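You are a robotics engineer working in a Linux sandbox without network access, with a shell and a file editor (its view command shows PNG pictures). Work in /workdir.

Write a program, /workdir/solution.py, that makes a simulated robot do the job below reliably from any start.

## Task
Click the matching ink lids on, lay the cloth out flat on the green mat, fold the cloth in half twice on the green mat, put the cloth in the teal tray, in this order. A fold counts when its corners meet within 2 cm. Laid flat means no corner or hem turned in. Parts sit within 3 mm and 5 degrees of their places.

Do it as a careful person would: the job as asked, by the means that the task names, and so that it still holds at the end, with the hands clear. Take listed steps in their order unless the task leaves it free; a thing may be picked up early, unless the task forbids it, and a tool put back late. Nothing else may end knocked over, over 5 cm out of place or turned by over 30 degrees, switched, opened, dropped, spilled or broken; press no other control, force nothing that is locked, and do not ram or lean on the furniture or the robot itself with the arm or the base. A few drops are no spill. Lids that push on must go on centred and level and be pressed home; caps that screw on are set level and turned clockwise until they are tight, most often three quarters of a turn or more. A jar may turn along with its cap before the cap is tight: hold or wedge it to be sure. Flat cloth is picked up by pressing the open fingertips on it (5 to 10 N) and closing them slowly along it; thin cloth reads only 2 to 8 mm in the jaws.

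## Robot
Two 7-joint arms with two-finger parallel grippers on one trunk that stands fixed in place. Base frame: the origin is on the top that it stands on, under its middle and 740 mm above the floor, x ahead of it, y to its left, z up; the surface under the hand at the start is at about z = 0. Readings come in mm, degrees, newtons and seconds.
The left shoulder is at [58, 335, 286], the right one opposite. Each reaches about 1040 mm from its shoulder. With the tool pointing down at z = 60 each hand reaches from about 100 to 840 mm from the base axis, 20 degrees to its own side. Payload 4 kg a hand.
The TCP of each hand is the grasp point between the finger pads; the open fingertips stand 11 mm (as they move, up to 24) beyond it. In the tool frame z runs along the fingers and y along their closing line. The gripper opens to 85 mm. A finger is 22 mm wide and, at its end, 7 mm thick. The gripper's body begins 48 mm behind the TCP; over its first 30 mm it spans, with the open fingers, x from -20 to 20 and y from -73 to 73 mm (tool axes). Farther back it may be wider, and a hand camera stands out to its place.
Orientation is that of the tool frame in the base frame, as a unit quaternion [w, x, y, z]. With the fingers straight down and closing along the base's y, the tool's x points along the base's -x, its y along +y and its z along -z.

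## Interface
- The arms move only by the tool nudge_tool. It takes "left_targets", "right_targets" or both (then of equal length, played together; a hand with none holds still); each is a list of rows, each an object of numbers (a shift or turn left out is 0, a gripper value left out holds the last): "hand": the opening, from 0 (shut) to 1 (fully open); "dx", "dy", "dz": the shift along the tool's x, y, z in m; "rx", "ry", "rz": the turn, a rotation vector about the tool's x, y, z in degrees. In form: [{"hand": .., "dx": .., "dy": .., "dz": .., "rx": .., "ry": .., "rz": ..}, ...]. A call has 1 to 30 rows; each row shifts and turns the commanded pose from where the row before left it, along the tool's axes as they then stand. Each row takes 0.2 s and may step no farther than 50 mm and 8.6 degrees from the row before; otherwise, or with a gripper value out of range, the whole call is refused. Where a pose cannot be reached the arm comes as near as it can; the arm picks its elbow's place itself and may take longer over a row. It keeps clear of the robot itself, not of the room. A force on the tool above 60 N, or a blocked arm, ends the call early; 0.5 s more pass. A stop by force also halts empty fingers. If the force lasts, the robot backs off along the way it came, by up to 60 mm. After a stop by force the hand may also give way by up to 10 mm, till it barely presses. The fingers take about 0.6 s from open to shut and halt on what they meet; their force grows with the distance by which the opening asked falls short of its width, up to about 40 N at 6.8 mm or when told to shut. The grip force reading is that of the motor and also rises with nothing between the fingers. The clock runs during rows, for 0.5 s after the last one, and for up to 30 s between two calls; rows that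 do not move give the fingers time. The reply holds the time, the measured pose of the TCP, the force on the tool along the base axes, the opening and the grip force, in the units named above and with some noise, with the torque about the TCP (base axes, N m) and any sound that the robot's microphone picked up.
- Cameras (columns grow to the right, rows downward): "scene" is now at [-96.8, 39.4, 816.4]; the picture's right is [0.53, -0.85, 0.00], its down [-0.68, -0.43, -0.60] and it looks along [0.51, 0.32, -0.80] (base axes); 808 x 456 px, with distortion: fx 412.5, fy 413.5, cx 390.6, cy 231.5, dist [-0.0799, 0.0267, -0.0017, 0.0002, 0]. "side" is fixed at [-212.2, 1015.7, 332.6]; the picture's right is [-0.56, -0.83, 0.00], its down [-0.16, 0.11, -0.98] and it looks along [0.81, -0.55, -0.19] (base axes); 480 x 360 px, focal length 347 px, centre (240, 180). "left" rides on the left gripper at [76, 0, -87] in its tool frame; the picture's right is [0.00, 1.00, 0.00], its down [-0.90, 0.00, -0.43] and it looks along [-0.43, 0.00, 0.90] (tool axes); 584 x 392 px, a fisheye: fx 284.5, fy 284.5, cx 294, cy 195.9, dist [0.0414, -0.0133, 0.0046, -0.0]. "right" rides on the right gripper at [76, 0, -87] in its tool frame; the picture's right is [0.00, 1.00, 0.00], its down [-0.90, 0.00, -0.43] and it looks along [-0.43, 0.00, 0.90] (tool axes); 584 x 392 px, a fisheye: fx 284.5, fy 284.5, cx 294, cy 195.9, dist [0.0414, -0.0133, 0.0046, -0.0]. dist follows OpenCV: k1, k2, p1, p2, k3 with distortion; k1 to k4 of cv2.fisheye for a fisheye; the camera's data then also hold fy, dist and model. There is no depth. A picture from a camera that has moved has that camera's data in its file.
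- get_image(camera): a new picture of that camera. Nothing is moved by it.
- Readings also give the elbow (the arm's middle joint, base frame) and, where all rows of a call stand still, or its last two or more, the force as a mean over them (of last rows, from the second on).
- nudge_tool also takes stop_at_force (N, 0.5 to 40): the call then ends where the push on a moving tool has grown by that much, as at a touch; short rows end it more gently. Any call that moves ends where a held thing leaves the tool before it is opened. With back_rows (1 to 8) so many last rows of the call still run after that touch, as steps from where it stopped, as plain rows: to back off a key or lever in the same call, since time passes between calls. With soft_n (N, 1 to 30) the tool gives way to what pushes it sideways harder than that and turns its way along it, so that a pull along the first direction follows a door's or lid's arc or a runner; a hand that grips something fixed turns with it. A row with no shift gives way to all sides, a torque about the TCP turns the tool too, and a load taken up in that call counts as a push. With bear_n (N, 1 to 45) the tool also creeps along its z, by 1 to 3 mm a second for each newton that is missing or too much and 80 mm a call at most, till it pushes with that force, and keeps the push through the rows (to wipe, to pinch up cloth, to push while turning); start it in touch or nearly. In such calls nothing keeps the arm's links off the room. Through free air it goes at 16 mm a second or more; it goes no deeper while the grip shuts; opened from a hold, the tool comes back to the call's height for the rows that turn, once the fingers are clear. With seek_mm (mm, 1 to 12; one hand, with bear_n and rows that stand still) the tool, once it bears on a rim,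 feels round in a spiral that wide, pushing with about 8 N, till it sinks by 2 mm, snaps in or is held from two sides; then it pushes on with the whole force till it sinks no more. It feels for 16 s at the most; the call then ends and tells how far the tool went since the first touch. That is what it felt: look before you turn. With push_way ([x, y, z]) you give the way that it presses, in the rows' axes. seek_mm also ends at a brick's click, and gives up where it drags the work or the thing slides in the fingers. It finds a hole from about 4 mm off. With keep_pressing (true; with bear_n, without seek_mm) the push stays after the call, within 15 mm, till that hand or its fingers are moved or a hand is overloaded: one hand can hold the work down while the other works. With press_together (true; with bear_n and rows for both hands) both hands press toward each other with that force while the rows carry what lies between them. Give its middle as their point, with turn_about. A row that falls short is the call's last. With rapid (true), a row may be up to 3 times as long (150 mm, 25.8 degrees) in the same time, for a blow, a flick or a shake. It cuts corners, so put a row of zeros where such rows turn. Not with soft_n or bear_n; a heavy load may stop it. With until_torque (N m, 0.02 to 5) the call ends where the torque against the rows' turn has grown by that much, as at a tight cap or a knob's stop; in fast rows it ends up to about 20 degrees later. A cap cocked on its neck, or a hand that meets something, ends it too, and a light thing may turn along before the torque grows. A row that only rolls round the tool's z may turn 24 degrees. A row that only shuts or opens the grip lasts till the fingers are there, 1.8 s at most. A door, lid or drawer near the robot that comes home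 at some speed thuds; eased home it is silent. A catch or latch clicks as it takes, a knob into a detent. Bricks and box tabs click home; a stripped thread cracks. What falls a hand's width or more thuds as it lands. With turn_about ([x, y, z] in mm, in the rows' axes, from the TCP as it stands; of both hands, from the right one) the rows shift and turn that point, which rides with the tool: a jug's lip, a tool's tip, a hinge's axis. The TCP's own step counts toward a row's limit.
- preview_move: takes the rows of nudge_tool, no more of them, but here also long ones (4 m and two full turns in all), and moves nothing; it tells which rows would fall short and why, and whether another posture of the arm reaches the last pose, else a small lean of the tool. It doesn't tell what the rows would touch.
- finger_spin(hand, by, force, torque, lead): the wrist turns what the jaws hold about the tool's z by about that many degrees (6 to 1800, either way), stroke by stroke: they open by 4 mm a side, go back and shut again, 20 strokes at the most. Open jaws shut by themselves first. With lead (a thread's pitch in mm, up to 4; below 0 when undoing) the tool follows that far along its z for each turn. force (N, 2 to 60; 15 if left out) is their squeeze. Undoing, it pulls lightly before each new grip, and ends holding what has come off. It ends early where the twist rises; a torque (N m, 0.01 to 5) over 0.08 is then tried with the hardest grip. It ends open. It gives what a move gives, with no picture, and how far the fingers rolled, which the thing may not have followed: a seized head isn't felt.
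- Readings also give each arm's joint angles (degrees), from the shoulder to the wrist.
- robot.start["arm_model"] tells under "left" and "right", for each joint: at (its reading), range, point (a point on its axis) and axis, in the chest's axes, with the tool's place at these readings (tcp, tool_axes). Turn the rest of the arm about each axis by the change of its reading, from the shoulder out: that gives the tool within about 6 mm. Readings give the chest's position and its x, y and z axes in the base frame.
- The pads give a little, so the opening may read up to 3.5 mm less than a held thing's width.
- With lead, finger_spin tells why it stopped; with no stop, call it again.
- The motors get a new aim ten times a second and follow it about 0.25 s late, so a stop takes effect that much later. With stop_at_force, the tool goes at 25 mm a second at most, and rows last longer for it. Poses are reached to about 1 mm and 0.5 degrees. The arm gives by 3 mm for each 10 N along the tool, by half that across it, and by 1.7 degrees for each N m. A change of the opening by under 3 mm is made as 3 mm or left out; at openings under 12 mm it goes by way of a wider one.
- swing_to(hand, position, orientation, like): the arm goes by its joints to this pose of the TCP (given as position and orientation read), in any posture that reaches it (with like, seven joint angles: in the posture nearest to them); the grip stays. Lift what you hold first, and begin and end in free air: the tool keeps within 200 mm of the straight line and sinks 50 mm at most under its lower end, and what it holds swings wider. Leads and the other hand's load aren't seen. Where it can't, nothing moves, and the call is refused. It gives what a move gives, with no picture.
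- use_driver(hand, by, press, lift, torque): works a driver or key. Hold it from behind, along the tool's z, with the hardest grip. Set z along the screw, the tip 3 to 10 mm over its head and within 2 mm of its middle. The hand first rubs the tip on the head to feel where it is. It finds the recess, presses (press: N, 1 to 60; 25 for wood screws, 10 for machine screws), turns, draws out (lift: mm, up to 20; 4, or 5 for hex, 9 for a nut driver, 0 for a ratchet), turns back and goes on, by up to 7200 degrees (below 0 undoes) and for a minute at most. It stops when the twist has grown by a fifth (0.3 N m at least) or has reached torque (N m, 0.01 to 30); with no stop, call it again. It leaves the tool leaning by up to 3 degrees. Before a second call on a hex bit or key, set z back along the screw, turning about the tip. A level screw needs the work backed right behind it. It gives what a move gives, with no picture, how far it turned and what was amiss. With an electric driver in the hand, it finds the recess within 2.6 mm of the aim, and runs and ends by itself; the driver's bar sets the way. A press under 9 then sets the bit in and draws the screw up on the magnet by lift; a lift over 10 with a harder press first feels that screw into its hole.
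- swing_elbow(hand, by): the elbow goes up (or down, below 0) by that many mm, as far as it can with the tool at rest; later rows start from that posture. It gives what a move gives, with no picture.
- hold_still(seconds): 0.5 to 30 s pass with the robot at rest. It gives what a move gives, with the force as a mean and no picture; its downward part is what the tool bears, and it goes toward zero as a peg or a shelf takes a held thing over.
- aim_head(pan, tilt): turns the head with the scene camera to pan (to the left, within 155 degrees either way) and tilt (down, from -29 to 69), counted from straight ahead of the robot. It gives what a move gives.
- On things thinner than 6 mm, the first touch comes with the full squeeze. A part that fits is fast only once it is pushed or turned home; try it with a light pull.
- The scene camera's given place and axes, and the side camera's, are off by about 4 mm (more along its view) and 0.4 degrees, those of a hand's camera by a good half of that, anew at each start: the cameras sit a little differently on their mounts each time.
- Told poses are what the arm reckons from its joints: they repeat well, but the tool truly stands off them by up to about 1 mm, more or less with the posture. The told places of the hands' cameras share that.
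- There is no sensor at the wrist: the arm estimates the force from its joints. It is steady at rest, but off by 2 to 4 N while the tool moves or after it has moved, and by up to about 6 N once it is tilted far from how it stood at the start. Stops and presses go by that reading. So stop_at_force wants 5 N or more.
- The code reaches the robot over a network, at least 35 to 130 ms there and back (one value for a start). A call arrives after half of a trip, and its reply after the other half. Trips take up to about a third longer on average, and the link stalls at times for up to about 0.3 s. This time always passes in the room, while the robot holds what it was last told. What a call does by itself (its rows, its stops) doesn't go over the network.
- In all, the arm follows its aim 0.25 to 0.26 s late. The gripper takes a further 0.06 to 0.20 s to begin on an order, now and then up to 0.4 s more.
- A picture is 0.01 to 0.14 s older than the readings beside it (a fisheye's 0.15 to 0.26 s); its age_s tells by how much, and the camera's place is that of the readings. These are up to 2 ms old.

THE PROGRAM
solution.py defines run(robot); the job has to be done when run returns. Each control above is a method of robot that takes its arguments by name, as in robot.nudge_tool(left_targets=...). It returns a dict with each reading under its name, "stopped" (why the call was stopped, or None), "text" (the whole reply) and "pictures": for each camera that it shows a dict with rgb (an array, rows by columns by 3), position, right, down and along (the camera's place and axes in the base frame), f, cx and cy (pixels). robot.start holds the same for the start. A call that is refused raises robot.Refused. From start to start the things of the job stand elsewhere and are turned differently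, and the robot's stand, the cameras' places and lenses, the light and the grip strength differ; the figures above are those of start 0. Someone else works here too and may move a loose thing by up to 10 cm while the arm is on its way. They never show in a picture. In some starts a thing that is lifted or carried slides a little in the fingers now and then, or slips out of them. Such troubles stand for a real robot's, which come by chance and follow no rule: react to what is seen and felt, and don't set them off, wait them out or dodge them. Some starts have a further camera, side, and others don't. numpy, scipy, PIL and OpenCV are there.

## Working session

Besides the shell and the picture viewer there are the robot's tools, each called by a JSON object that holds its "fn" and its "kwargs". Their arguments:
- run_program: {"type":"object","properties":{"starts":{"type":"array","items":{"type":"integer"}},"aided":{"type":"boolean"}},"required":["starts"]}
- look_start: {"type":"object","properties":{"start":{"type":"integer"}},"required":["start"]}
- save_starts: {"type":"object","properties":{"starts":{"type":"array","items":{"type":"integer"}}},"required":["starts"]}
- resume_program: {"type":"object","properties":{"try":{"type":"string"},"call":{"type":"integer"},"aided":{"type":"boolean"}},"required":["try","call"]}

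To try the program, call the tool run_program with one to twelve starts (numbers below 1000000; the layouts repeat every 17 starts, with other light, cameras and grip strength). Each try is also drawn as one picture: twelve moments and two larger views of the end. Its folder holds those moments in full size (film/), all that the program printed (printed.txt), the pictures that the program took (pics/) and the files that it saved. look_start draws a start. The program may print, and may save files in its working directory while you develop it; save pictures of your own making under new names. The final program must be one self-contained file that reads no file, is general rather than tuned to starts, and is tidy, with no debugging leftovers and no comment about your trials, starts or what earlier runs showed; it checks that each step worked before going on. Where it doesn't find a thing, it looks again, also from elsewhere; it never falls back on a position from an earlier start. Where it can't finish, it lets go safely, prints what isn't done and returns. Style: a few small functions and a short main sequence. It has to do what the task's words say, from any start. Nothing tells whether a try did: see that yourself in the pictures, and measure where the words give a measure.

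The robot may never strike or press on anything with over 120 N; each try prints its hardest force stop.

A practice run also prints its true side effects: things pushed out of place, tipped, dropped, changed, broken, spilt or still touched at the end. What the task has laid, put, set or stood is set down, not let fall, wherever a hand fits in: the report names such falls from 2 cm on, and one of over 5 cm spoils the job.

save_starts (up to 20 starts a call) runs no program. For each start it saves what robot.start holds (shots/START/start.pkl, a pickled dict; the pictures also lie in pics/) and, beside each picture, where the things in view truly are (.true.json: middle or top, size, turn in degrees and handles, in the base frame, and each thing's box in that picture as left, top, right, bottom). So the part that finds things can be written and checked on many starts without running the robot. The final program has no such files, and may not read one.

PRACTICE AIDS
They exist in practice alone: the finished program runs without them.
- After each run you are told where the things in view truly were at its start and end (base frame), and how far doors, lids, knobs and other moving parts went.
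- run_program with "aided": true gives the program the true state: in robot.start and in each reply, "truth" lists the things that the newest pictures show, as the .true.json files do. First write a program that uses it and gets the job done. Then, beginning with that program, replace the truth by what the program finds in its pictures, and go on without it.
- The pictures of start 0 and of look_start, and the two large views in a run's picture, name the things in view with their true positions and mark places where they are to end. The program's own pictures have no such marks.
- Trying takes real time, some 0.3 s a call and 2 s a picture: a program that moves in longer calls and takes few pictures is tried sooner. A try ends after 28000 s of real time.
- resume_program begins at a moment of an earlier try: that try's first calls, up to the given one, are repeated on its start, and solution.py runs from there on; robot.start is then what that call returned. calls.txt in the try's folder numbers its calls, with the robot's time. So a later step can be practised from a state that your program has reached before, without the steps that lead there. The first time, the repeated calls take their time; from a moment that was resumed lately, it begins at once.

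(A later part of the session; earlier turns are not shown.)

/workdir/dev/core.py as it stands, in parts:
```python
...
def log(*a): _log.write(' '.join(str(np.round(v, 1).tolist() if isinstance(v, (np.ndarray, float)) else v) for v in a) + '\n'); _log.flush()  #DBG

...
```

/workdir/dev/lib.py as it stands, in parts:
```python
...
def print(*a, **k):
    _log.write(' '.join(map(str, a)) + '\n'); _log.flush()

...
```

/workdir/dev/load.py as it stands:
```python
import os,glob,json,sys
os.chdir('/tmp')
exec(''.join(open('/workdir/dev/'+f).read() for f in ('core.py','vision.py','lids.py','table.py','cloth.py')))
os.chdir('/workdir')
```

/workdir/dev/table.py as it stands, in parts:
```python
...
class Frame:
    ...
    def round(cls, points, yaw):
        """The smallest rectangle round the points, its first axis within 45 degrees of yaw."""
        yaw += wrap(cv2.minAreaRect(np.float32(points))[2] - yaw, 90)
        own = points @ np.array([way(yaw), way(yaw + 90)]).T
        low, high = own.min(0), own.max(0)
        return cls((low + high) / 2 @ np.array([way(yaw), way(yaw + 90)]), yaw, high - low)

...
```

```bash
cd /workdir; cat > /tmp/j.py <<'E'
import pickle,glob,re,sys,numpy as np
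for s in (48,49,50,52,60,61):
    d=f'runs/128_start{s}'
    L=open(d+'/log.txt').read().split('\n')
    print('==',s)
    on=False
    for i,l in enumerate(L):
        if l.startswith('STAGE STRIP'): on=True
        m=re.match(r'\[(\d+)\] picture',l)
        if m and on:
            f=glob.glob(f'{d}/look{int(m[1]):03d}_*.pkl')[0]
            r=pickle.load(open(f,'rb'))[2]
            print(m[1],L[i+1][:14].ljust(14),r['left_joint angles'],r['left_elbow'],r['left_position'])
        if l.startswith('STAGE PACKET'): break
E
python3 /tmp/j.py; python3 - <<'E'
import pickle
s=pickle.load(open('/workdir/shots/0/start.pkl','rb'))
print(s['arm_model']['left'])
E
```

```text
== 48
163    cloth [8.7, [-6.9, 17.5, 14.0, 87.7, 0.1, 65.8, -24.9] [186.2, 351.0, 687.0] [512.1, 493.9, 301.9]
169 PEEK taken [[- [-106.1, 91.8, -35.6, 93.9, -51.5, 53.7, 75.2] [-62.9, 732.1, 275.9] [420.9, 666.3, 4.4]
171 PEEK over [[-6 [-7.4, 71.0, -33.9, 72.6, -102.5, -90.9, 97.0] [452.0, 387.0, 426.1] [609.0, 477.8, 32.6]
174 PEEK left [[-6 [-12.9, 57.1, -42.5, 75.8, -107.1, -87.5, 98.6] [401.0, 415.0, 517.9] [634.6, 451.9, 139.2]
180    cloth [7.4, [-35.5, 27.6, -29.3, 89.6, -158.1, -59.3, 135.0] [213.1, 446.0, 660.0] [540.0, 494.3, 231.7]
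== 49
187    cloth [8.6, [154.1, -21.1, 163.8, 83.3, 11.9, 67.8, -37.4] [203.1, 379.0, 679.1] [546.5, 458.9, 301.3]
193 PEEK taken [[- [63.3, -104.8, 126.4, 100.8, -23.7, 33.9, 57.6] [-110.1, 700.9, 183.2] [455.8, 630.0, 3.7]
195 PEEK over [[-7 [172.8, -74.7, 140.1, 65.0, -97.7, -95.7, 101.0] [464.1, 364.0, 400.8] [641.0, 440.1, 34.7]
198 PEEK left [[-7 [165.9, -64.0, 125.4, 68.8, -97.7, -96.5, 100.2] [427.9, 406.9, 475.2] [667.0, 413.9, 140.9]
204    cloth [6.8, [140.1, -32.6, 136.7, 86.9, -148.1, -63.5, 124.5] [242.1, 461.0, 643.0] [574.2, 456.6, 231.5]
== 50
198    cloth [18.3 [-19.6, 23.9, 0.0, 78.2, 4.7, 68.7, -26.8] [217.9, 392.2, 671.0] [549.8, 528.4, 300.6]
204 PEEK taken [[- [-96.6, 90.3, -31.7, 84.1, -58.6, 60.3, 72.7] [5.1, 747.0, 287.0] [465.6, 707.3, 3.2]
206 PEEK over [[-5 [28.7, 81.8, 62.5, 64.1, -13.1, 60.5, -29.3] [430.0, 137.1, 341.1] [653.5, 519.6, 32.1]
209 PEEK left [[-5 [29.1, 65.8, 62.5, 67.6, -16.2, 60.1, -24.6] [401.9, 150.0, 453.0] [678.8, 492.3, 138.7]
215    cloth [16.2 [-4.0, 32.1, 25.2, 80.2, -10.9, 60.7, -16.0] [284.7, 352.0, 641.1] [584.1, 535.6, 231.3]
== 52
161    cloth [16.0 [-5.5, 26.6, 13.4, 74.4, -1.0, 70.8, -27.9] [248.0, 353.9, 660.9] [581.1, 484.9, 299.8]
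167 PEEK taken [[- [-106.3, 100.0, -49.4, 95.8, -47.6, 36.3, 73.5] [-64.1, 726.1, 217.0] [486.2, 657.6, 2.8]
169 PEEK over [[-5 [-1.2, 82.5, -35.9, 38.6, -99.4, -98.5, 115.4] [475.9, 344.9, 344.0] [695.7, 468.9, 29.8]
172 PEEK left [[-5 [-4.9, 69.4, -42.2, 43.9, -103.6, -95.8, 113.3] [449.9, 369.9, 438.0] [723.4, 443.7, 136.1]
178    cloth [18.7 [-28.3, 37.3, -28.6, 73.1, -154.4, -67.1, 132.1] [278.9, 455.1, 622.0] [619.2, 488.3, 232.1]
== 60
181    cloth [17.3 [-16.3, 27.0, -3.7, 73.4, 7.7, 71.3, -33.7] [241.1, 389.2, 660.9] [582.0, 490.3, 300.1]
187 PEEK taken [[- [-100.9, 96.7, -45.2, 90.0, -49.3, 44.5, 70.5] [-25.9, 739.8, 242.0] [497.2, 667.6, 3.3]
189 PEEK over [[-6 [27.4, 85.6, 65.1, 48.7, -15.9, 73.2, -31.4] [437.2, 145.0, 312.0] [691.2, 473.4, 30.9]
192 PEEK left [[-6 [28.2, 70.8, 64.7, 53.4, -19.7, 71.2, -28.1] [416.1, 149.2, 419.0] [717.9, 445.7, 136.3]
198    cloth [14.6 [1.9, 35.7, 27.7, 74.5, -12.6, 64.3, -20.5] [308.1, 328.1, 626.1] [619.2, 492.5, 231.6]
== 61
171    cloth [13.7 [-17.8, 26.5, -6.7, 74.4, 9.2, 70.8, -35.3] [236.9, 392.0, 663.1] [579.4, 485.6, 299.4]
177 PEEK taken [[- [-107.1, 102.3, -53.0, 93.4, -37.7, 35.8, 64.6] [-68.9, 722.1, 201.0] [488.5, 659.8, 3.4]
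179 PEEK over [[-6 [27.2, 86.8, 67.2, 46.0, -17.9, 76.5, -32.7] [438.1, 146.1, 302.9] [690.6, 467.5, 30.8]
182 PEEK left [[-6 [28.3, 72.6, 67.4, 50.7, -22.1, 74.5, -29.0] [419.0, 147.1, 406.1] [718.0, 440.5, 136.1]
188    cloth [13.1 [0.6, 34.6, 23.8, 75.5, -9.4, 63.3, -23.0] [301.1, 334.0, 631.0] [616.8, 487.6, 231.8]
{'at': [-16.71, 13.53, 24.1, 89.1, -5.61, 78.67, -138.81], 'range': [[-175.0, 175.0], [-126.0, 126.0], [-175.0, 175.0], [2.0, 145.0], [-175.0, 175.0], [-117.0, 117.0], [-175.0, 175.0]], 'point': [[60.0, 330.0, -128.3], [58.5, 335.1, 0.0], [103.8, 355.4, 204.6], [155.0, 364.7, 408.5], [312.5, 494.8, 366.5], [390.6, 563.2, 345.5], [390.5, 562.8, 178.1]], 'axis': [[0.0, 0.0, -1.0], [-0.2875, 0.9578, 0.0], [0.2241, 0.0673, 0.9722], [-0.6427, 0.7601, 0.0956], [0.736, 0.6473, -0.1984], [-0.6604, 0.7509, -0.0002], [-0.0014, -0.0015, -1.0]], 'slides': [False, False, False, False, False, False, False], 'tcp': [390.3, 562.6, 36.0], 'tool_axes': [[-1.0, -0.0025, 0.0014], [-0.0025, 1.0, -0.0015], [-0.0014, -0.0015, -1.0]]}
```

```bash
cd /workdir; grep -n "raise_elbows" dev/*.py | grep -v _12; sed -n 1,60p dev/table.py; sed -n 276,298p runs/128_start48/log.txt | cut -c1-330
```

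```text
dev/cloth.py:17:    arms.raise_elbows()
dev/cloth.py:260:    arms.raise_elbows()
dev/cloth_037.py:17:    arms.raise_elbows()
dev/cloth_037.py:192:        arms.raise_elbows()
dev/cloth_038.py:17:    arms.raise_elbows()
dev/cloth_038.py:213:    arms.raise_elbows()
dev/cloth_057.py:17:    arms.raise_elbows()
dev/cloth_057.py:244:    arms.raise_elbows()
dev/cloth_085.py:17:    arms.raise_elbows()
dev/cloth_085.py:247:    arms.raise_elbows()
dev/cloth_093.py:17:    arms.raise_elbows()
dev/cloth_093.py:255:    arms.raise_elbows()
dev/cloth_110.py:17:    arms.raise_elbows()
dev/cloth_110.py:257:    arms.raise_elbows()
dev/cloth_118.py:17:    arms.raise_elbows()
dev/cloth_118.py:257:    arms.raise_elbows()
dev/core.py:199:    def raise_elbows(self):


# ---------------------------------------------------------------- mat, tray and cloth in pictures

class Frame:
    """A level rectangle. Its own axes: a along yaw, b to the left of that."""

    def __init__(self, middle, yaw, size):
        self.middle, self.yaw, self.size = np.asarray(middle, float), yaw, np.asarray(size, float)
        self.axes = np.array([way(yaw), way(yaw + 90)])

    @classmethod
    def round(cls, points, yaw):
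        """The smallest rectangle round the points, its first axis within 45 degrees of yaw."""
        yaw += wrap(cv2.minAreaRect(np.float32(points))[2] - yaw, 90)
        own = points @ np.array([way(yaw), way(yaw + 90)]).T
        low, high = own.min(0), own.max(0)
        return cls((low + high) / 2 @ np.array([way(yaw), way(yaw + 90)]), yaw, high - low)

    def at(self, a, b):
        return self.middle + np.array([a, b]) @ self.axes

    def own(self, xy):
        return (xy - self.middle) @ self.axes.T

    def outside(self, xy):
        """How far points lie outside the rectangle; below 0 within it."""
        return (np.abs(self.own(xy)) - self.size / 2).max(-1)


def green_thing(picture, near, z, sides):
    """The green or teal rectangle with sides in that range whose top is at height z, or None."""
    view = View(picture, near, 450, z, 2.0)
    green = view.seen & (view.redness < -0.1) & (view.blueness > 1.3 * view.redness)
    for least in (21, 3):
        for part in view.blobs(view.tidied(green, 5, least), 3e3, 2e5):
            frame = Frame.round(view.xy[part], heading(view.xy[part].mean(0)))
            if sides[0] < frame.size.min() and frame.size.max() < sides[1]:
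                log('   green', frame.middle, frame.yaw, frame.size)  #DBG
                return frame


def cloth_mask(view, mat):
    """The largest pale patch on the table that has not the colour of the wood, the mat or the tray."""
    a, b = np.moveaxis(mat.own(view.xy), 2, 0)
    table = view.seen & (b < mat.size[1] / 2 + 20) & (b > -400) & (a < 440)
    chroma = view.chroma
    wood = np.median(chroma[table & view.coloured('wood')], 0)
    green = table & (view.redness < -0.15)
    green = np.median(chroma[green], 0) if green.sum() > 500 else wood - (0.6, -0.2)
    pale = table & (view.blueness > 0.6 * wood[1]) & (view.redness > 0.4 * green[0]) & (view.redness < wood[0] + 0.1)
    core = view.blobs(view.tidied(pale & (view.blueness < 0.15), 1, 25), 3000, 2e5)
    if not core:
        return None
    own, beyond = np.median(chroma[core[0]], 0), mat.outside(view.xy)
    off, teal = gap(chroma, own), np.where(beyond > 10, gap(chroma, own + (-0.22, 0.12)), 1)
    mask = table & (off < np.min([0.6 * gap(chroma, wood), gap(chroma, green), teal], 0)) & (off < 0.3)
    labels, _ = ndimage.label(ndimage.binary_fill_holes(view.tidied(view.tidied(mask, 1, 5), 5, 9)))
    mask = labels == np.bincount(labels[core[0] & (labels > 0)], minlength=2).argmax()
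    return mask & (beyond < -4) if (mask & (beyond > 0)).sum() * view.grain ** 2 < 600 else mask
[164] t=330.8 l n=11 p=[385.6, 701.2, 43.3, 71.6, 9.2, -72.4] F=[-0.9, 4.4, -1.8] w=38.0 gf=0.1 
[165] t=333.2 l n=9 p=[422.1, 664.4, -1.9, 72.8, 2.3, -85.8] F=[0.1, 4.8, -2.0] w=38.0 gf=0.0 
[166] t=335.7 l n=9 p=[420.9, 666.1, 22.9, 72.8, 2.3, -85.8] F=[-0.3, 3.8, -1.7] w=38.0 gf=0.0 
[167] t=337.1 l n=4 p=[420.9, 666.2, 4.6, 72.8, 2.4, -86.1] F=[-1.9, 5.9, -0.5] w=2.9 gf=30.4 
[168] t=338.2 l n=2 p=[420.9, 666.3, 4.4, 72.9, 2.3, -86.1] F=[-1.9, 6.0, -0.6] w=2.9 gf=30.2 
GRIP 2.9 depth 23
[169] picture side [[577.0, 432.0, 9.0], [387.0, 630.0, 17.0], [406.0, 616.0, -17.0], [574.0, 434.0, 3.0]] 0.5 17.0
PEEK taken [[-69, -28, 9], [-63, 247, 17], [-59, 223, -17], [-69, -24, 3]] pairs [7.0, 41.0] all 275 open 0.5
[170] t=343.7 l n=24 p=[609.0, 477.8, 32.6, 24.5, 19.6, 48.6] F=[-3.6, 2.3, -3.6] w=2.9 gf=29.8 
[171] picture side [[577.0, 432.0, 6.0], [592.0, 440.0, 14.0], [552.0, 473.0, 29.0], [574.0, 434.0, 3.0]] 0.3 40.0
PEEK over [[-69, -28, 6], [-52, -33, 14], [-57, 19, 29], [-69, -24, 3]] pairs [19.0, 52.0] all 54 open 0.3
[172] t=345.2 l n=1 p=[608.3, 478.2, 37.7, 24.5, 19.6, 48.6] F=[-3.3, 1.9, -3.6] w=20.0 gf=0.0 
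[173] t=347.9 l n=10 p=[634.6, 451.9, 139.2, 30.2, 24.3, 33.3] F=[-3.5, 1.5, -2.3] w=19.5 gf=0.0 
[174] picture side [[578.0, 430.0, 4.0], [588.0, 433.0, 10.0], [584.0, 432.0, 24.0], [574.0, 434.0, 3.0]] 0.3 25.0
PEEK left [[-69, -30, 4], [-60, -35, 10], [-64, -33, 24], [-69, -24, 3]] pairs [6.0, 15.0] all 23 open 0.3
[175] t=350.2 l n=8 p=[577.1, 457.5, 64.4, 44.8, 0.1, -0.0] F=[-1.4, -1.7, -0.6] w=0.0 gf=24.3 
[176] t=351.9 l n=5 p=[577.6, 457.8, 30.6, 44.8, 0.3, 0.0] F=[-1.7, -0.1, 4.9] w=0.0 gf=24.1 
NOTE pat [-1.7, -0.1, 4.9]
[177] t=352.9 l n=2 p=[576.2, 457.5, 114.8, 44.8, 0.2, -0.1] F=[-1.4, 0.4, -0.3] w=0.0 gf=24.3 
[178] ELBOW left [-81.2, 165.2, 151.7] [-58.8, -13.9, 231.2] [-70.2, 45.1, 223.9] [-25.5, 42.6, -20.1, 84.0, -163.7, -56.2, 136.4] torque: [0.11, 0.02, -0.02] right_grip_width: 85.3 right_finger_force: 0.1 right_joint angles: [55.0, 2.8, 31.1, 116.6, -1.5, 61.0, -3.2] right_elbow: [79.0, -313.9, 705.9] chest position: [-0.1, 0.1
[179] t=356.8 l n=5 p=[540.0, 494.3, 231.7, 44.7, 10.0, -0.1] F=[-1.7, 1.6, -0.4] w=85.3 gf=0.0 r n=5 p=[329.3, -200.8, 244.1, 20.0, -0.0, -0.1] F=[-0.7, 0.6, 0.5] w=85.3 gf=0.1 
[180] picture left [[578.0, 430.0, 4.0], [583.0, 428.0, 5.0], [582.0, 430.0, 13.0], [574.0, 434.0, 3.0]] 0.3 24.0
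   cloth [7.4, 34.3] 27 True [[-68.8, -36.1], [81.8, -39.4], [91.6, 100.6], [-72.9, 107.0]]
```

```bash
cd /workdir; for s in 51 56 49 55 60 61 52; do echo == $s; awk '/STAGE STRIP/{c++} c==1' runs/128_start$s/log.txt | grep -v -E "resync|picture" | cut -c1-150 | head -14; done
```

```text
== 51
STAGE STRIP [[112, -161, 6], [-164, -158, 14], [-168, -161, 6], [107, -159, 5]] pairs [5.0, 9.0] all 280 open 0.5
NOTE strip 180.0 [277.0, 158.0] -322.8
NOTE ruck 5.1035714 4.69987
[150] t=296.1 l n=7 p=[579.3, 392.4, 61.2, 45.2, 0.3, -1.9] F=[0.4, -0.5, 0.4] w=46.4 gf=0.0 
[151] t=297.9 l n=6 p=[579.3, 392.6, 35.4, 45.2, 0.3, -1.9] F=[0.9, -0.4, 0.4] w=46.4 gf=0.1 
[152] t=299.1 l n=3 p=[580.3, 392.3, 24.8, 44.9, 0.3, -2.2] F=[-1.7, -0.8, 8.2] w=47.2 gf=1.5 
NOTE [-1.7, -0.8, 8.2] [578.5, 392.4, 20.0, 45.0, 0.0, -2.0]
[153] t=301.4 l n=9 p=[591.9, 381.2, 27.6, 45.2, 0.4, -14.6] F=[-0.9, 2.3, 3.9] w=2.8 gf=7.5 
[154] t=302.4 l n=2 p=[592.1, 381.4, 27.5, 45.3, 0.2, -14.8] F=[-2.2, 2.4, 4.6] w=2.8 gf=8.0 
GRIP 2.8
NOTE tow 195.5 116 73.2 222.5
[155] t=308.2 l n=26 p=[576.4, 715.0, 34.4, -48.8, 0.0, -14.0] F=[1.4, 0.1, 0.4] w=2.8 gf=7.6 
[156] t=309.5 l n=1 p=[576.1, 715.2, 37.0, -48.8, 0.0, -14.0] F=[1.0, 0.6, -0.9] w=19.6 gf=0.1 
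[157] t=311.4 l n=7 p=[572.2, 712.5, 125.1, -48.8, 0.1, -13.7] F=[1.1, 0.9, -1.5] w=19.6 gf=0.0 
== 56
STAGE STRIP [[115, -158, 8], [-158, -156, 5], [-163, -158, 3], [114, -156, 3]] pairs [5.0, 5.0] all 278 open 0.5
NOTE strip 180.7 [277.0, 158.0] -321.4
NOTE ruck 4.871443 4.297883
[142] t=258.8 l n=7 p=[579.9, 394.7, 61.2, 45.5, 0.2, -2.1] F=[1.0, -0.7, 2.2] w=46.2 gf=0.0 
[143] t=260.6 l n=6 p=[578.6, 393.6, 36.1, 45.4, 0.2, -2.1] F=[0.9, -2.4, 1.9] w=46.2 gf=0.0 
[144] t=261.7 l n=3 p=[579.4, 392.8, 25.2, 45.4, 0.3, -2.3] F=[-0.4, -1.4, 10.0] w=46.9 gf=1.0 
NOTE [-0.4, -1.4, 10.0] [578.5, 393.9, 20.0, 45.7, -0.0, -2.0]
[145] t=264.1 l n=9 p=[591.6, 380.9, 28.0, 45.5, 0.3, -15.2] F=[-0.3, -0.4, 3.5] w=2.4 gf=7.8 
[146] t=265.0 l n=2 p=[591.5, 381.0, 28.0, 45.6, 0.3, -15.3] F=[-0.3, -0.4, 3.9] w=2.4 gf=7.5 
GRIP 2.4
NOTE tow 195.5 116 75.3 226.0
[147] t=270.8 l n=26 p=[577.4, 712.5, 34.9, -49.1, -0.1, -13.9] F=[0.3, -0.8, -0.4] w=2.4 gf=6.8 
[148] t=272.0 l n=1 p=[577.5, 712.5, 36.5, -49.1, -0.1, -13.8] F=[0.3, -1.1, -0.3] w=20.4 gf=0.0 
[149] t=274.1 l n=7 p=[573.6, 710.7, 125.1, -49.1, -0.1, -13.8] F=[0.8, -0.4, -0.3] w=20.4 gf=0.2 
== 49
STAGE STRIP [[117, -158, 4], [-160, -157, 5], [-164, -158, 3], [113, -157, 3]] pairs [4.0, 5.0] all 281 open 0.5
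NOTE strip 180.5 [277.0, 158.0] -317.3
NOTE ruck 7.1482835 6.045769
[177] t=347.5 l n=7 p=[543.4, 364.4, 61.0, 45.1, 0.2, -2.3] F=[1.7, 1.3, 0.2] w=46.0 gf=0.0 
[178] t=349.3 l n=6 p=[544.0, 364.0, 35.8, 45.1, 0.2, -2.3] F=[1.3, 0.2, 1.8] w=46.0 gf=0.0 
[179] t=350.5 l n=3 p=[544.7, 363.5, 24.8, 45.0, 0.2, -2.4] F=[-1.6, -0.5, 11.7] w=46.4 gf=2.4 
NOTE [-1.6, -0.5, 11.7] [543.2, 364.3, 20.0, 45.5, 0.0, -2.0]
[180] t=353.1 l n=9 p=[556.1, 351.8, 27.4, 45.2, 0.2, -15.3] F=[1.1, 0.9, 4.2] w=2.4 gf=7.0 
[181] t=354.1 l n=2 p=[556.1, 352.0, 27.6, 45.2, 0.2, -15.4] F=[1.4, 0.3, 2.5] w=1.9 gf=6.9 
GRIP 1.9
NOTE tow 195.5 112 77.7 220.5
[182] t=360.0 l n=26 p=[548.0, 683.1, 34.1, -49.2, 0.3, -14.9] F=[0.6, 1.0, 1.0] w=1.9 gf=6.0 
[183] t=361.3 l n=1 p=[547.6, 683.6, 35.9, -49.2, 0.3, -14.9] F=[0.5, 0.8, 1.5] w=19.9 gf=0.2 
[184] t=363.3 l n=7 p=[554.1, 688.3, 124.3, -49.2, 0.3, -14.9] F=[0.7, 0.3, 0.8] w=19.9 gf=0.1 
== 55
STAGE STRIP [[113, -156, 4], [-165, -155, 3], [-167, -153, 3], [109, -156, 3]] pairs [4.0, 3.0] all 280 open 0.5
NOTE strip 180.0 [277.0, 158.0] -313.0
NOTE ruck 5.6808624 5.0442176
[204] t=385.8 l n=7 p=[570.5, 397.3, 61.9, 45.1, 0.0, -2.0] F=[1.1, 1.4, -0.3] w=46.0 gf=0.0 
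[205] t=387.6 l n=6 p=[570.0, 398.0, 35.3, 45.1, 0.0, -2.0] F=[1.8, 2.1, -0.9] w=46.0 gf=0.1 
[206] t=388.8 l n=3 p=[571.1, 398.0, 25.0, 44.9, 0.3, -2.3] F=[0.2, 1.9, 9.4] w=46.8 gf=1.5 
NOTE [0.2, 1.9, 9.4] [570.5, 398.1, 20.0, 45.0, 0.0, -2.0]
[207] t=391.8 l n=9 p=[582.5, 385.5, 27.5, 45.0, -0.0, -15.0] F=[1.5, 1.1, 1.0] w=2.8 gf=7.2 
[208] t=392.8 l n=2 p=[582.5, 385.6, 27.6, 45.0, -0.0, -15.0] F=[1.0, 1.0, 0.7] w=2.8 gf=7.4 
GRIP 2.8
NOTE tow 195.5 112 75.6 223.3
[209] t=398.6 l n=26 p=[574.9, 712.5, 36.2, -48.7, -0.1, -13.8] F=[0.1, 1.7, -0.1] w=2.8 gf=7.8 
[210] t=399.9 l n=1 p=[575.0, 712.9, 37.9, -49.2, -0.1, -13.8] F=[0.5, 1.5, -0.3] w=19.6 gf=0.0 
[211] t=401.9 l n=7 p=[572.1, 711.3, 125.9, -49.2, -0.1, -13.7] F=[3.3, 3.2, -0.4] w=19.6 gf=0.1 
== 60
STAGE STRIP [[113, -154, 5], [-161, -154, 4], [-166, -152, 3], [110, -153, 3]] pairs [4.0, 5.0] all 279 open 0.5
NOTE strip 180.0 [277.0, 158.0] -310.5
NOTE ruck 7.0613117 5.355756
[171] t=323.5 l n=7 p=[570.6, 402.7, 62.7, 44.9, 0.3, -1.6] F=[0.9, -0.5, -1.6] w=46.4 gf=0.0 
[172] t=325.2 l n=6 p=[570.9, 400.5, 35.2, 44.9, 0.3, -1.6] F=[0.6, 0.4, -0.2] w=46.4 gf=0.0 
[173] t=326.5 l n=3 p=[572.3, 399.8, 24.8, 44.7, 0.4, -2.0] F=[-1.9, -0.7, 8.8] w=46.8 gf=1.7 
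NOTE [-1.9, -0.7, 8.8] [570.5, 400.8, 20.0, 45.0, 0.0, -2.0]
[174] t=328.9 l n=9 p=[583.7, 388.0, 27.1, 44.8, 0.2, -14.5] F=[0.3, 2.7, -0.1] w=2.8 gf=12.6 
[175] t=329.9 l n=2 p=[583.6, 388.1, 27.0, 44.9, 0.2, -14.6] F=[0.5, 2.2, 0.5] w=2.8 gf=12.9 
GRIP 2.8
NOTE tow 195.5 108 77.9 218.3
[176] t=335.7 l n=26 p=[580.4, 716.0, 34.5, -49.1, -0.3, -12.6] F=[-1.1, -3.0, -1.7] w=2.4 gf=13.8 
[177] t=337.0 l n=1 p=[580.3, 715.8, 36.3, -49.1, -0.3, -12.6] F=[-0.8, -1.6, -2.7] w=19.6 gf=0.0 
[178] t=339.0 l n=7 p=[577.6, 714.2, 124.6, -49.1, -0.3, -12.6] F=[-1.2, -0.8, -2.6] w=19.6 gf=0.0 
== 61
STAGE STRIP [[115, -156, 4], [-158, -156, 3], [-164, -151, 3], [110, -153, 3]] pairs [5.0, 7.0] all 279 open 0.5
NOTE strip 180.0 [277.0, 158.0] -312.8
NOTE ruck 5.4196844 4.7202306
[161] t=273.8 l n=7 p=[570.9, 399.3, 60.6, 44.8, 0.2, -1.6] F=[-1.3, 0.2, 0.6] w=46.0 gf=0.0 
[162] t=275.4 l n=5 p=[570.3, 398.8, 36.0, 44.8, 0.2, -1.6] F=[-1.3, -0.3, 1.0] w=46.0 gf=0.1 
[163] t=276.5 l n=3 p=[572.1, 398.0, 24.7, 44.7, 0.4, -2.0] F=[-0.9, -0.8, 8.4] w=47.3 gf=1.3 
NOTE [-0.9, -0.8, 8.4] [570.7, 398.1, 20.0, 45.0, 0.0, -2.0]
[164] t=278.8 l n=9 p=[583.7, 385.2, 27.7, 44.9, 0.5, -14.9] F=[-0.9, 0.0, 1.0] w=2.9 gf=3.6 
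[165] t=279.8 l n=2 p=[583.4, 385.6, 27.5, 44.9, 0.4, -15.0] F=[-0.6, -0.2, 1.3] w=2.9 gf=3.6 
GRIP 2.9
NOTE tow 195.5 112 77.2 223.8
[166] t=285.5 l n=26 p=[576.6, 713.2, 37.0, -48.9, -0.5, -14.0] F=[-0.5, 0.1, 1.3] w=2.9 gf=3.3 
[167] t=286.8 l n=1 p=[577.0, 713.3, 40.2, -48.9, -0.5, -13.9] F=[-0.1, -0.1, 0.4] w=20.0 gf=0.1 
[168] t=288.7 l n=7 p=[572.2, 710.6, 125.3, -49.0, -0.5, -13.7] F=[-0.8, -1.0, -0.6] w=20.0 gf=0.1 
== 52
STAGE STRIP [[117, -156, 4], [-157, -158, 4], [-165, -157, 3], [111, -155, 3]] pairs [6.0, 9.0] all 283 open 0.5
NOTE strip 180.8 [277.0, 158.0] -319.1
NOTE ruck 4.64846 4.1609426
[151] t=289.4 l n=7 p=[574.1, 394.0, 62.3, 45.7, 0.1, -1.4] F=[-1.1, -1.7, 1.4] w=46.5 gf=0.0 
[152] t=291.2 l n=6 p=[573.9, 394.7, 36.5, 45.7, 0.1, -1.4] F=[-1.0, -1.9, 0.9] w=46.5 gf=0.0 
[153] t=292.4 l n=3 p=[574.6, 394.1, 23.7, 45.5, 0.4, -1.7] F=[-1.3, -1.0, 7.6] w=46.7 gf=1.2 
NOTE [-1.3, -1.0, 7.6] [574.3, 392.8, 20.0, 45.8, -0.0, -2.0]
[154] t=294.8 l n=9 p=[585.6, 381.8, 27.2, 46.0, 0.2, -14.6] F=[-0.8, -2.5, 0.9] w=2.8 gf=6.1 
[155] t=295.7 l n=2 p=[586.5, 382.5, 27.2, 46.0, 0.2, -14.6] F=[-0.7, -2.5, 1.2] w=2.8 gf=6.0 
GRIP 2.8
NOTE tow 195.5 112 77.4 222.7
[156] t=301.6 l n=26 p=[575.2, 715.0, 37.5, -48.7, -0.2, -13.7] F=[0.0, -2.7, 1.9] w=2.8 gf=6.6 
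[157] t=302.9 l n=1 p=[575.3, 715.3, 39.5, -48.7, -0.2, -13.7] F=[0.2, -1.9, 1.5] w=20.0 gf=0.1 
[158] t=304.9 l n=7 p=[572.7, 712.7, 127.7, -48.7, -0.2, -13.7] F=[1.1, -2.6, 1.2] w=20.0 gf=0.1 
```

```bash
cd /workdir; cat dev/pk3.py; python3 dev/pk3.py 128; python3 dev/shear.py 128
```

```text
import sys,glob,re,pickle
exec(open('/workdir/dev/load.py').read())
tiles=[]
for run in sys.argv[1].split(','):
  for d in sorted(glob.glob(f'runs/{run}_*'),key=lambda d:int(d.split('start')[1])):
    last=None; mat=None
    for l in open(d+'/log.txt'):
        m=re.match(r'\[(\d+)\] picture left',l)
        if m: last=int(m.group(1))
        if l.startswith('   green'):
            g=re.findall(r'\[.*?\]',l); sz=eval(g[1])
            if max(sz)>300: mat=Frame(eval(g[0]),float(l.split(']')[1].split()[0]),sz)
        if l.startswith('   cloth'): mid=eval(re.findall(r'\[.*?\]',l)[0])
        if l.startswith('PEEK taken'):
            pic,truth,rd=pickle.load(open(f'{d}/look{last:03d}_left.pkl','rb'))
            v=View(pic,mat.at(*mid),200,6,0.8)
            g=v.rgb.copy(); m=np.median(g[200:300,200:300].reshape(-1,3),0)
            im=np.clip((g/m-0.35)/0.8*255,0,255).astype(np.uint8)
            im=np.ascontiguousarray(im[::-1])
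            im=cv2.warpAffine(im,cv2.getRotationMatrix2D((250,250),45,1),(500,500))[120:380,40:460].copy()
            cv2.putText(im,d[5:].replace('_start','_'),(3,14),0,0.5,(255,0,0),1)
            tiles.append(im)
n=3; lo=int(sys.argv[2]) if len(sys.argv)>2 else 0
tiles=tiles[lo:lo+15]
while len(tiles)%n: tiles.append(tiles[0]*0)
cv2.imwrite('/tmp/a.png',np.vstack([np.hstack(tiles[i:i+n]) for i in range(0,len(tiles),n)])[...,::-1])
128_start47 
128_start48 (7,1,z18/3) (4,-0,z10/3) L275 | (-4,-0,z9/3) (11,-4,z6/-24) L270 | PK[[0,-6,4],[2,-11,5],[3,-9,13],[0,0,3]]
128_start49 (4,1,z5/3) (4,-1,z4/3) L277 | (-1,1,z5/3) (12,-8,z-14/-27) L265 | PK[[0,-1,5],[9,-4,13],[5,6,23],[0,0,3]]
128_start50 (4,4,z16/3) (3,6,z12/3) L276 | (-1,-7,z11/3) (5,-4,z6/-17) L272 | PK[[5,-2,5],[0,-4,5],[-4,-1,10],[0,0,3]]
128_start51 (4,3,z14/6) (5,-2,z6/5) L276 | (2,-1,z8/7) (4,-18,z2/-12) L274 | PK[[-21,15,7],[0,0,5],[-15,3,6],[-21,14,5]]
128_start52 (8,-1,z4/3) (6,-1,z4/3) L275 | (-5,0,z4/3) (-2,-1,z-3/-13) L272 | PK[[0,-6,4],[8,-5,13],[5,-7,17],[0,0,3]]
128_start53 (-2,-5,z4/3) (3,-0,z6/5) L314 | (0,2,z7/5) (12,2,z-7/-13) L308 | PK[[2,-5,8],[0,9,19],[0,0,3],[-1,-2,5]]
128_start55 (2,-2,z3/3) (4,0,z4/3) L277 | (-2,1,z5/3) (-1,1,z-8/-11) L274 | PK[[0,-3,5],[4,-4,14],[0,-1,13],[0,0,3]]
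128_start56 (5,2,z5/3) (1,-2,z8/3) L275 | (5,-2,z9/3) (2,-21,z-1/-9) L273 | (5,-2,z9/3) (5,-19,z-3/-10) L271 | PK[[1,4,8],[14,-7,14],[-2,-5,10],[0,0,3]]
128_start60 (5,-2,z4/3) (3,-1,z5/3) L275 | (-1,2,z5/3) (0,1,z0/-11) L274 | PK[[-1,-6,5],[1,0,7],[-1,5,8],[0,0,3]]
128_start61 (6,-5,z3/3) (5,-3,z4/3) L274 | (-2,3,z4/3) (2,1,z-8/-14) L270 | PK[[-3,-3,5],[-1,2,12],[0,7,15],[0,0,3]]
128_start62 (2,-1,z7/6) (2,-2,z9/7) L276 | (-3,1,z10/8) (5,-2,z-13/-19) L267 | PK[[0,-2,7],[8,1,15],[2,5,15],[0,0,5]]
```

View /tmp/a.png

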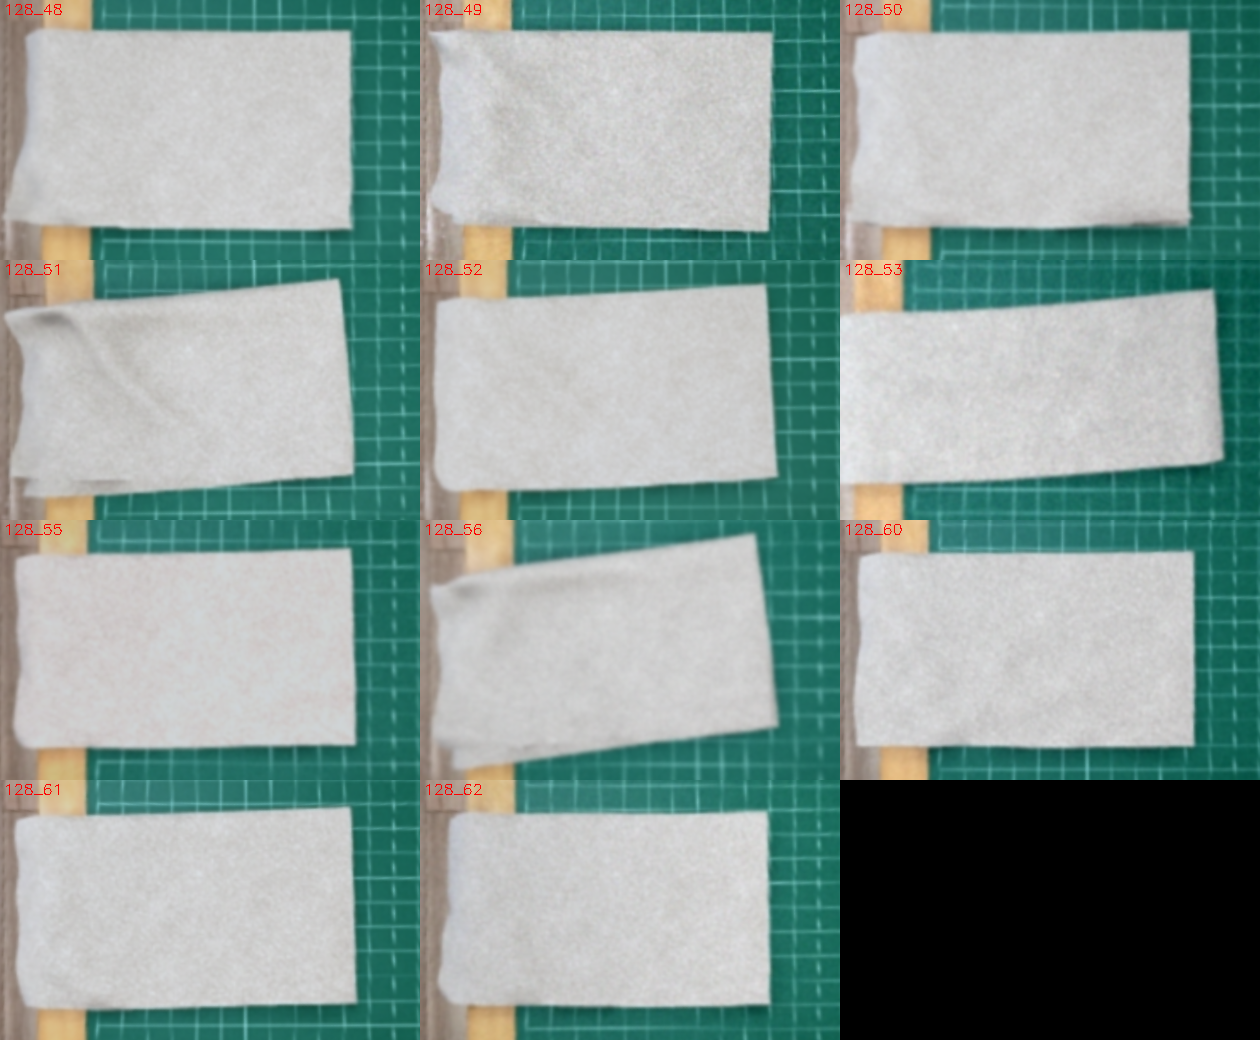

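```bash
cd /workdir; cat dev/par.py; cat > dev/bite.py <<'E'
import sys,glob,re,json,numpy as np
rows=[]
for d in sorted(glob.glob('runs/1[0-2][0-9]_*')):
    try: L=open(d+'/log.txt').read().split('\n')
    except: continue
    mat=None
    for i,l in enumerate(L):
        if l.startswith('   green'):
            g=re.findall(r'\[.*?\]',l); sz=eval(g[1])
            if max(sz)>300: mat=np.array(eval(g[0]))
        if l.startswith('STAGE STRIP [['):
            k=np.array(eval(re.search(r'\[\[.*?\]\]',l)[0]))
            if np.abs(k[:,1]+155).max()>15: continue
            seg=L[i+1:i+45]
            n=[j for j,s in enumerate(seg) if s.startswith('NOTE [')]
            g=[s for s in seg if s.startswith('GRIP')]
            nxt=[s for s in seg if s.startswith('STAGE STRIP [[')]
            if not n or not g or not nxt: continue
            p=eval(re.search(r'p=(\[.*?\])',seg[n[0]-1] if 'p=' in seg[n[0]-1] else seg[n[0]-2])[1]); F=eval(re.findall(r'\[.*?\]',seg[n[0]])[0])
            b=(np.array(p[:2])-mat)@np.array([-.7071,.7071])
            near=k[np.argsort(k[:,0])[:2]]; long=np.ptp(k[:,0])>300
            crease=near[:,1].mean()+(138.5 if long else 158)
            k2=np.array(eval(re.search(r'\[\[.*?\]\]',nxt[0])[0]))
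            idx=np.argsort(k[:,0])[:2]; top=idx[np.argmax(k[idx,2])] ; bot=idx[0] if top==idx[1] else idx[1]
            rows.append((round(b-crease,1),d[5:],g[0].split()[1],F[2],'shear',abs(k2[top,0]-k2[bot,0]),'before',abs(k[top,1]-k[bot,1]),'long' if long else '', 'b',k2[top,1], 'z',p[2]))
for r in sorted(rows): print(*r)
E
python3 dev/bite.py
```

```text
P = dict(passes=4, rope=305, jut=20.5, splay=28, depth=23, rounds=7, inset=18, opening=46, slack=6, tilt=25, release=60, peek=True, open1=38, in1R=24, in1L=14, runup=410, span1=250,
         insets=(36, 26, 20), short=2, grip2=64, z2=17, lean2=45, apex=0.37, tl=0.9, tol1=15, tol2=22, beyond=14, zc=-2, thick4=5,
         bites=((24, 1.8), (24, 1.0), (26, 2.6), (24, 1.8), (28, 1.4), (24, 1.8), (24, 1.0), (24, 1.8)), bite2=32, nose=26, final=52, tows=4)Traceback (most recent call last):
  File "/workdir/dev/bite.py", line 20, in <module>
    b=(np.array(p[:2])-mat)@np.array([-.7071,.7071])
       ~~~~~~~~~~~~~~~^~~~
TypeError: unsupported operand type(s) for -: 'float' and 'NoneType'
```

```bash
cd /workdir; sed -i "s/if not n or not g or not nxt: continue/if not n or not g or not nxt or mat is None: continue/" dev/bite.py; python3 dev/bite.py
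```

```text
-12.3 123_start8 2.7 7.4 shear 22 before 1  b 248 z 26.4
-12.2 123_start13 2.9 10.3 shear 32 before 6  b 253 z 26.0
-11.3 121_start1 2.8 6.5 shear 32 before 10  b 231 z 25.3
-9.5 126_start17 2.9 10.8 shear 1 before 6 long b 226 z 24.5
-7.7 121_start10 6.8 10.4 shear 0 before 2  b 249 z 24.8
-6.5 126_start18 2.8 6.4 shear 0 before 3  b 239 z 24.5
-6.0 121_start7 2.8 6.6 shear 5 before 7  b 240 z 26.0
-5.9 123_start13 0.0 9.8 shear 2 before 5  b -158 z 25.8
-5.7 128_start53 2.9 5.4 shear 3 before 5 long b 236 z 24.6
-5.5 128_start56 2.4 10.0 shear 21 before 2  b 240 z 25.2
-5.4 123_start1 6.0 8.8 shear 16 before 9  b 247 z 25.3
-5.1 126_start31 7.0 11.2 shear 33 before 15  b 234 z 24.5
-5.0 118_start7 2.8 8.7 shear 2 before 3  b 236 z 25.9
-4.5 126_start21 2.8 9.1 shear 1 before 0  b 234 z 24.1
-4.2 128_start49 1.9 11.7 shear 9 before 1  b 247 z 24.8
-4.1 128_start50 2.9 9.0 shear 4 before 4  b 245 z 24.6
-4.0 123_start10 2.7 8.9 shear 1 before 2  b 244 z 24.9
-4.0 126_start18 2.4 7.5 shear 0 before 1 long b 235 z 24.6
-4.0 126_start32 2.6 10.5 shear 1 before 3  b 230 z 24.6
-3.9 126_start25 3.2 14.6 shear 0 before 0  b 231 z 25.1
-3.9 128_start60 2.8 8.8 shear 1 before 2  b 238 z 24.8
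-3.6 126_start27 2.7 8.9 shear 1 before 2  b 234 z 24.5
-3.6 128_start51 2.8 8.2 shear 18 before 3  b 248 z 24.8
-3.5 126_start17 2.9 9.8 shear 2 before 4  b 235 z 24.4
-3.1 126_start19 2.4 9.1 shear 0 before 1  b 237 z 24.1
-2.9 121_start3 2.4 4.5 shear 4 before 3  b 240 z 25.8
-2.9 128_start62 2.9 9.3 shear 2 before 1  b 243 z 24.8
-2.8 128_start48 2.9 8.9 shear 4 before 1  b 249 z 24.6
-2.6 118_start4 2.9 6.3 shear 1 before 2  b 243 z 25.7
-2.4 128_start61 2.9 8.4 shear 1 before 5  b 231 z 24.7
-2.2 123_start13 0.3 9.9 shear 0 before 6  b -159 z 26.0
-2.1 123_start6 3.0 7.4 shear 1 before 5  b 235 z 25.6
-1.9 128_start55 2.8 9.4 shear 1 before 2  b 237 z 25.0
-1.8 123_start8 1.2 10.9 shear 4 before 3  b -153 z 26.2
-1.5 118_start5 4.0 10.9 shear 2 before 0  b 238 z 26.0
-0.9 128_start52 2.8 7.6 shear 1 before 1  b 233 z 23.7
-0.8 123_start11 3.6 7.0 shear 9 before 2  b 247 z 25.3
-0.7 118_start13 2.4 3.6 shear 1 before 0  b 246 z 26.3
-0.6 123_start4 2.4 5.0 shear 5 before 2 long b 240 z 25.8
-0.4 118_start0 3.0 5.1 shear 1 before 0  b 244 z 24.7
-0.3 118_start11 2.3 2.8 shear 2 before 2  b 238 z 25.6
0.0 118_start7 0.0 8.3 shear 6 before 0  b -148 z 26.1
0.0 123_start4 2.9 9.5 shear 2 before 2  b 250 z 25.7
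0.1 123_start13 0.0 10.4 shear 2 before 4  b -158 z 25.7
0.1 123_start5 2.6 11.6 shear 1 before 2  b 243 z 26.0
0.2 118_start2 2.7 4.5 shear 1 before 0  b 234 z 26.1
0.3 123_start0 3.0 5.7 shear 1 before 0  b 243 z 24.7
0.4 121_start15 4.4 9.3 shear 3 before 3  b 231 z 25.7
0.4 121_start5 4.0 8.8 shear 2 before 0  b 224 z 26.0
0.9 118_start3 2.7 10.6 shear 1 before 2  b 242 z 25.2
0.9 118_start9 2.7 8.6 shear 2 before 1  b 223 z 25.8
1.9 118_start3 0.0 10.3 shear 6 before 2  b -156 z 25.1
2.3 121_start8 2.3 7.3 shear 4 before 1  b 252 z 26.4
2.5 118_start3 0.0 10.3 shear 6 before 0  b -156 z 25.4
3.9 121_start16 2.8 6.5 shear 1 before 0  b 243 z 25.6
```

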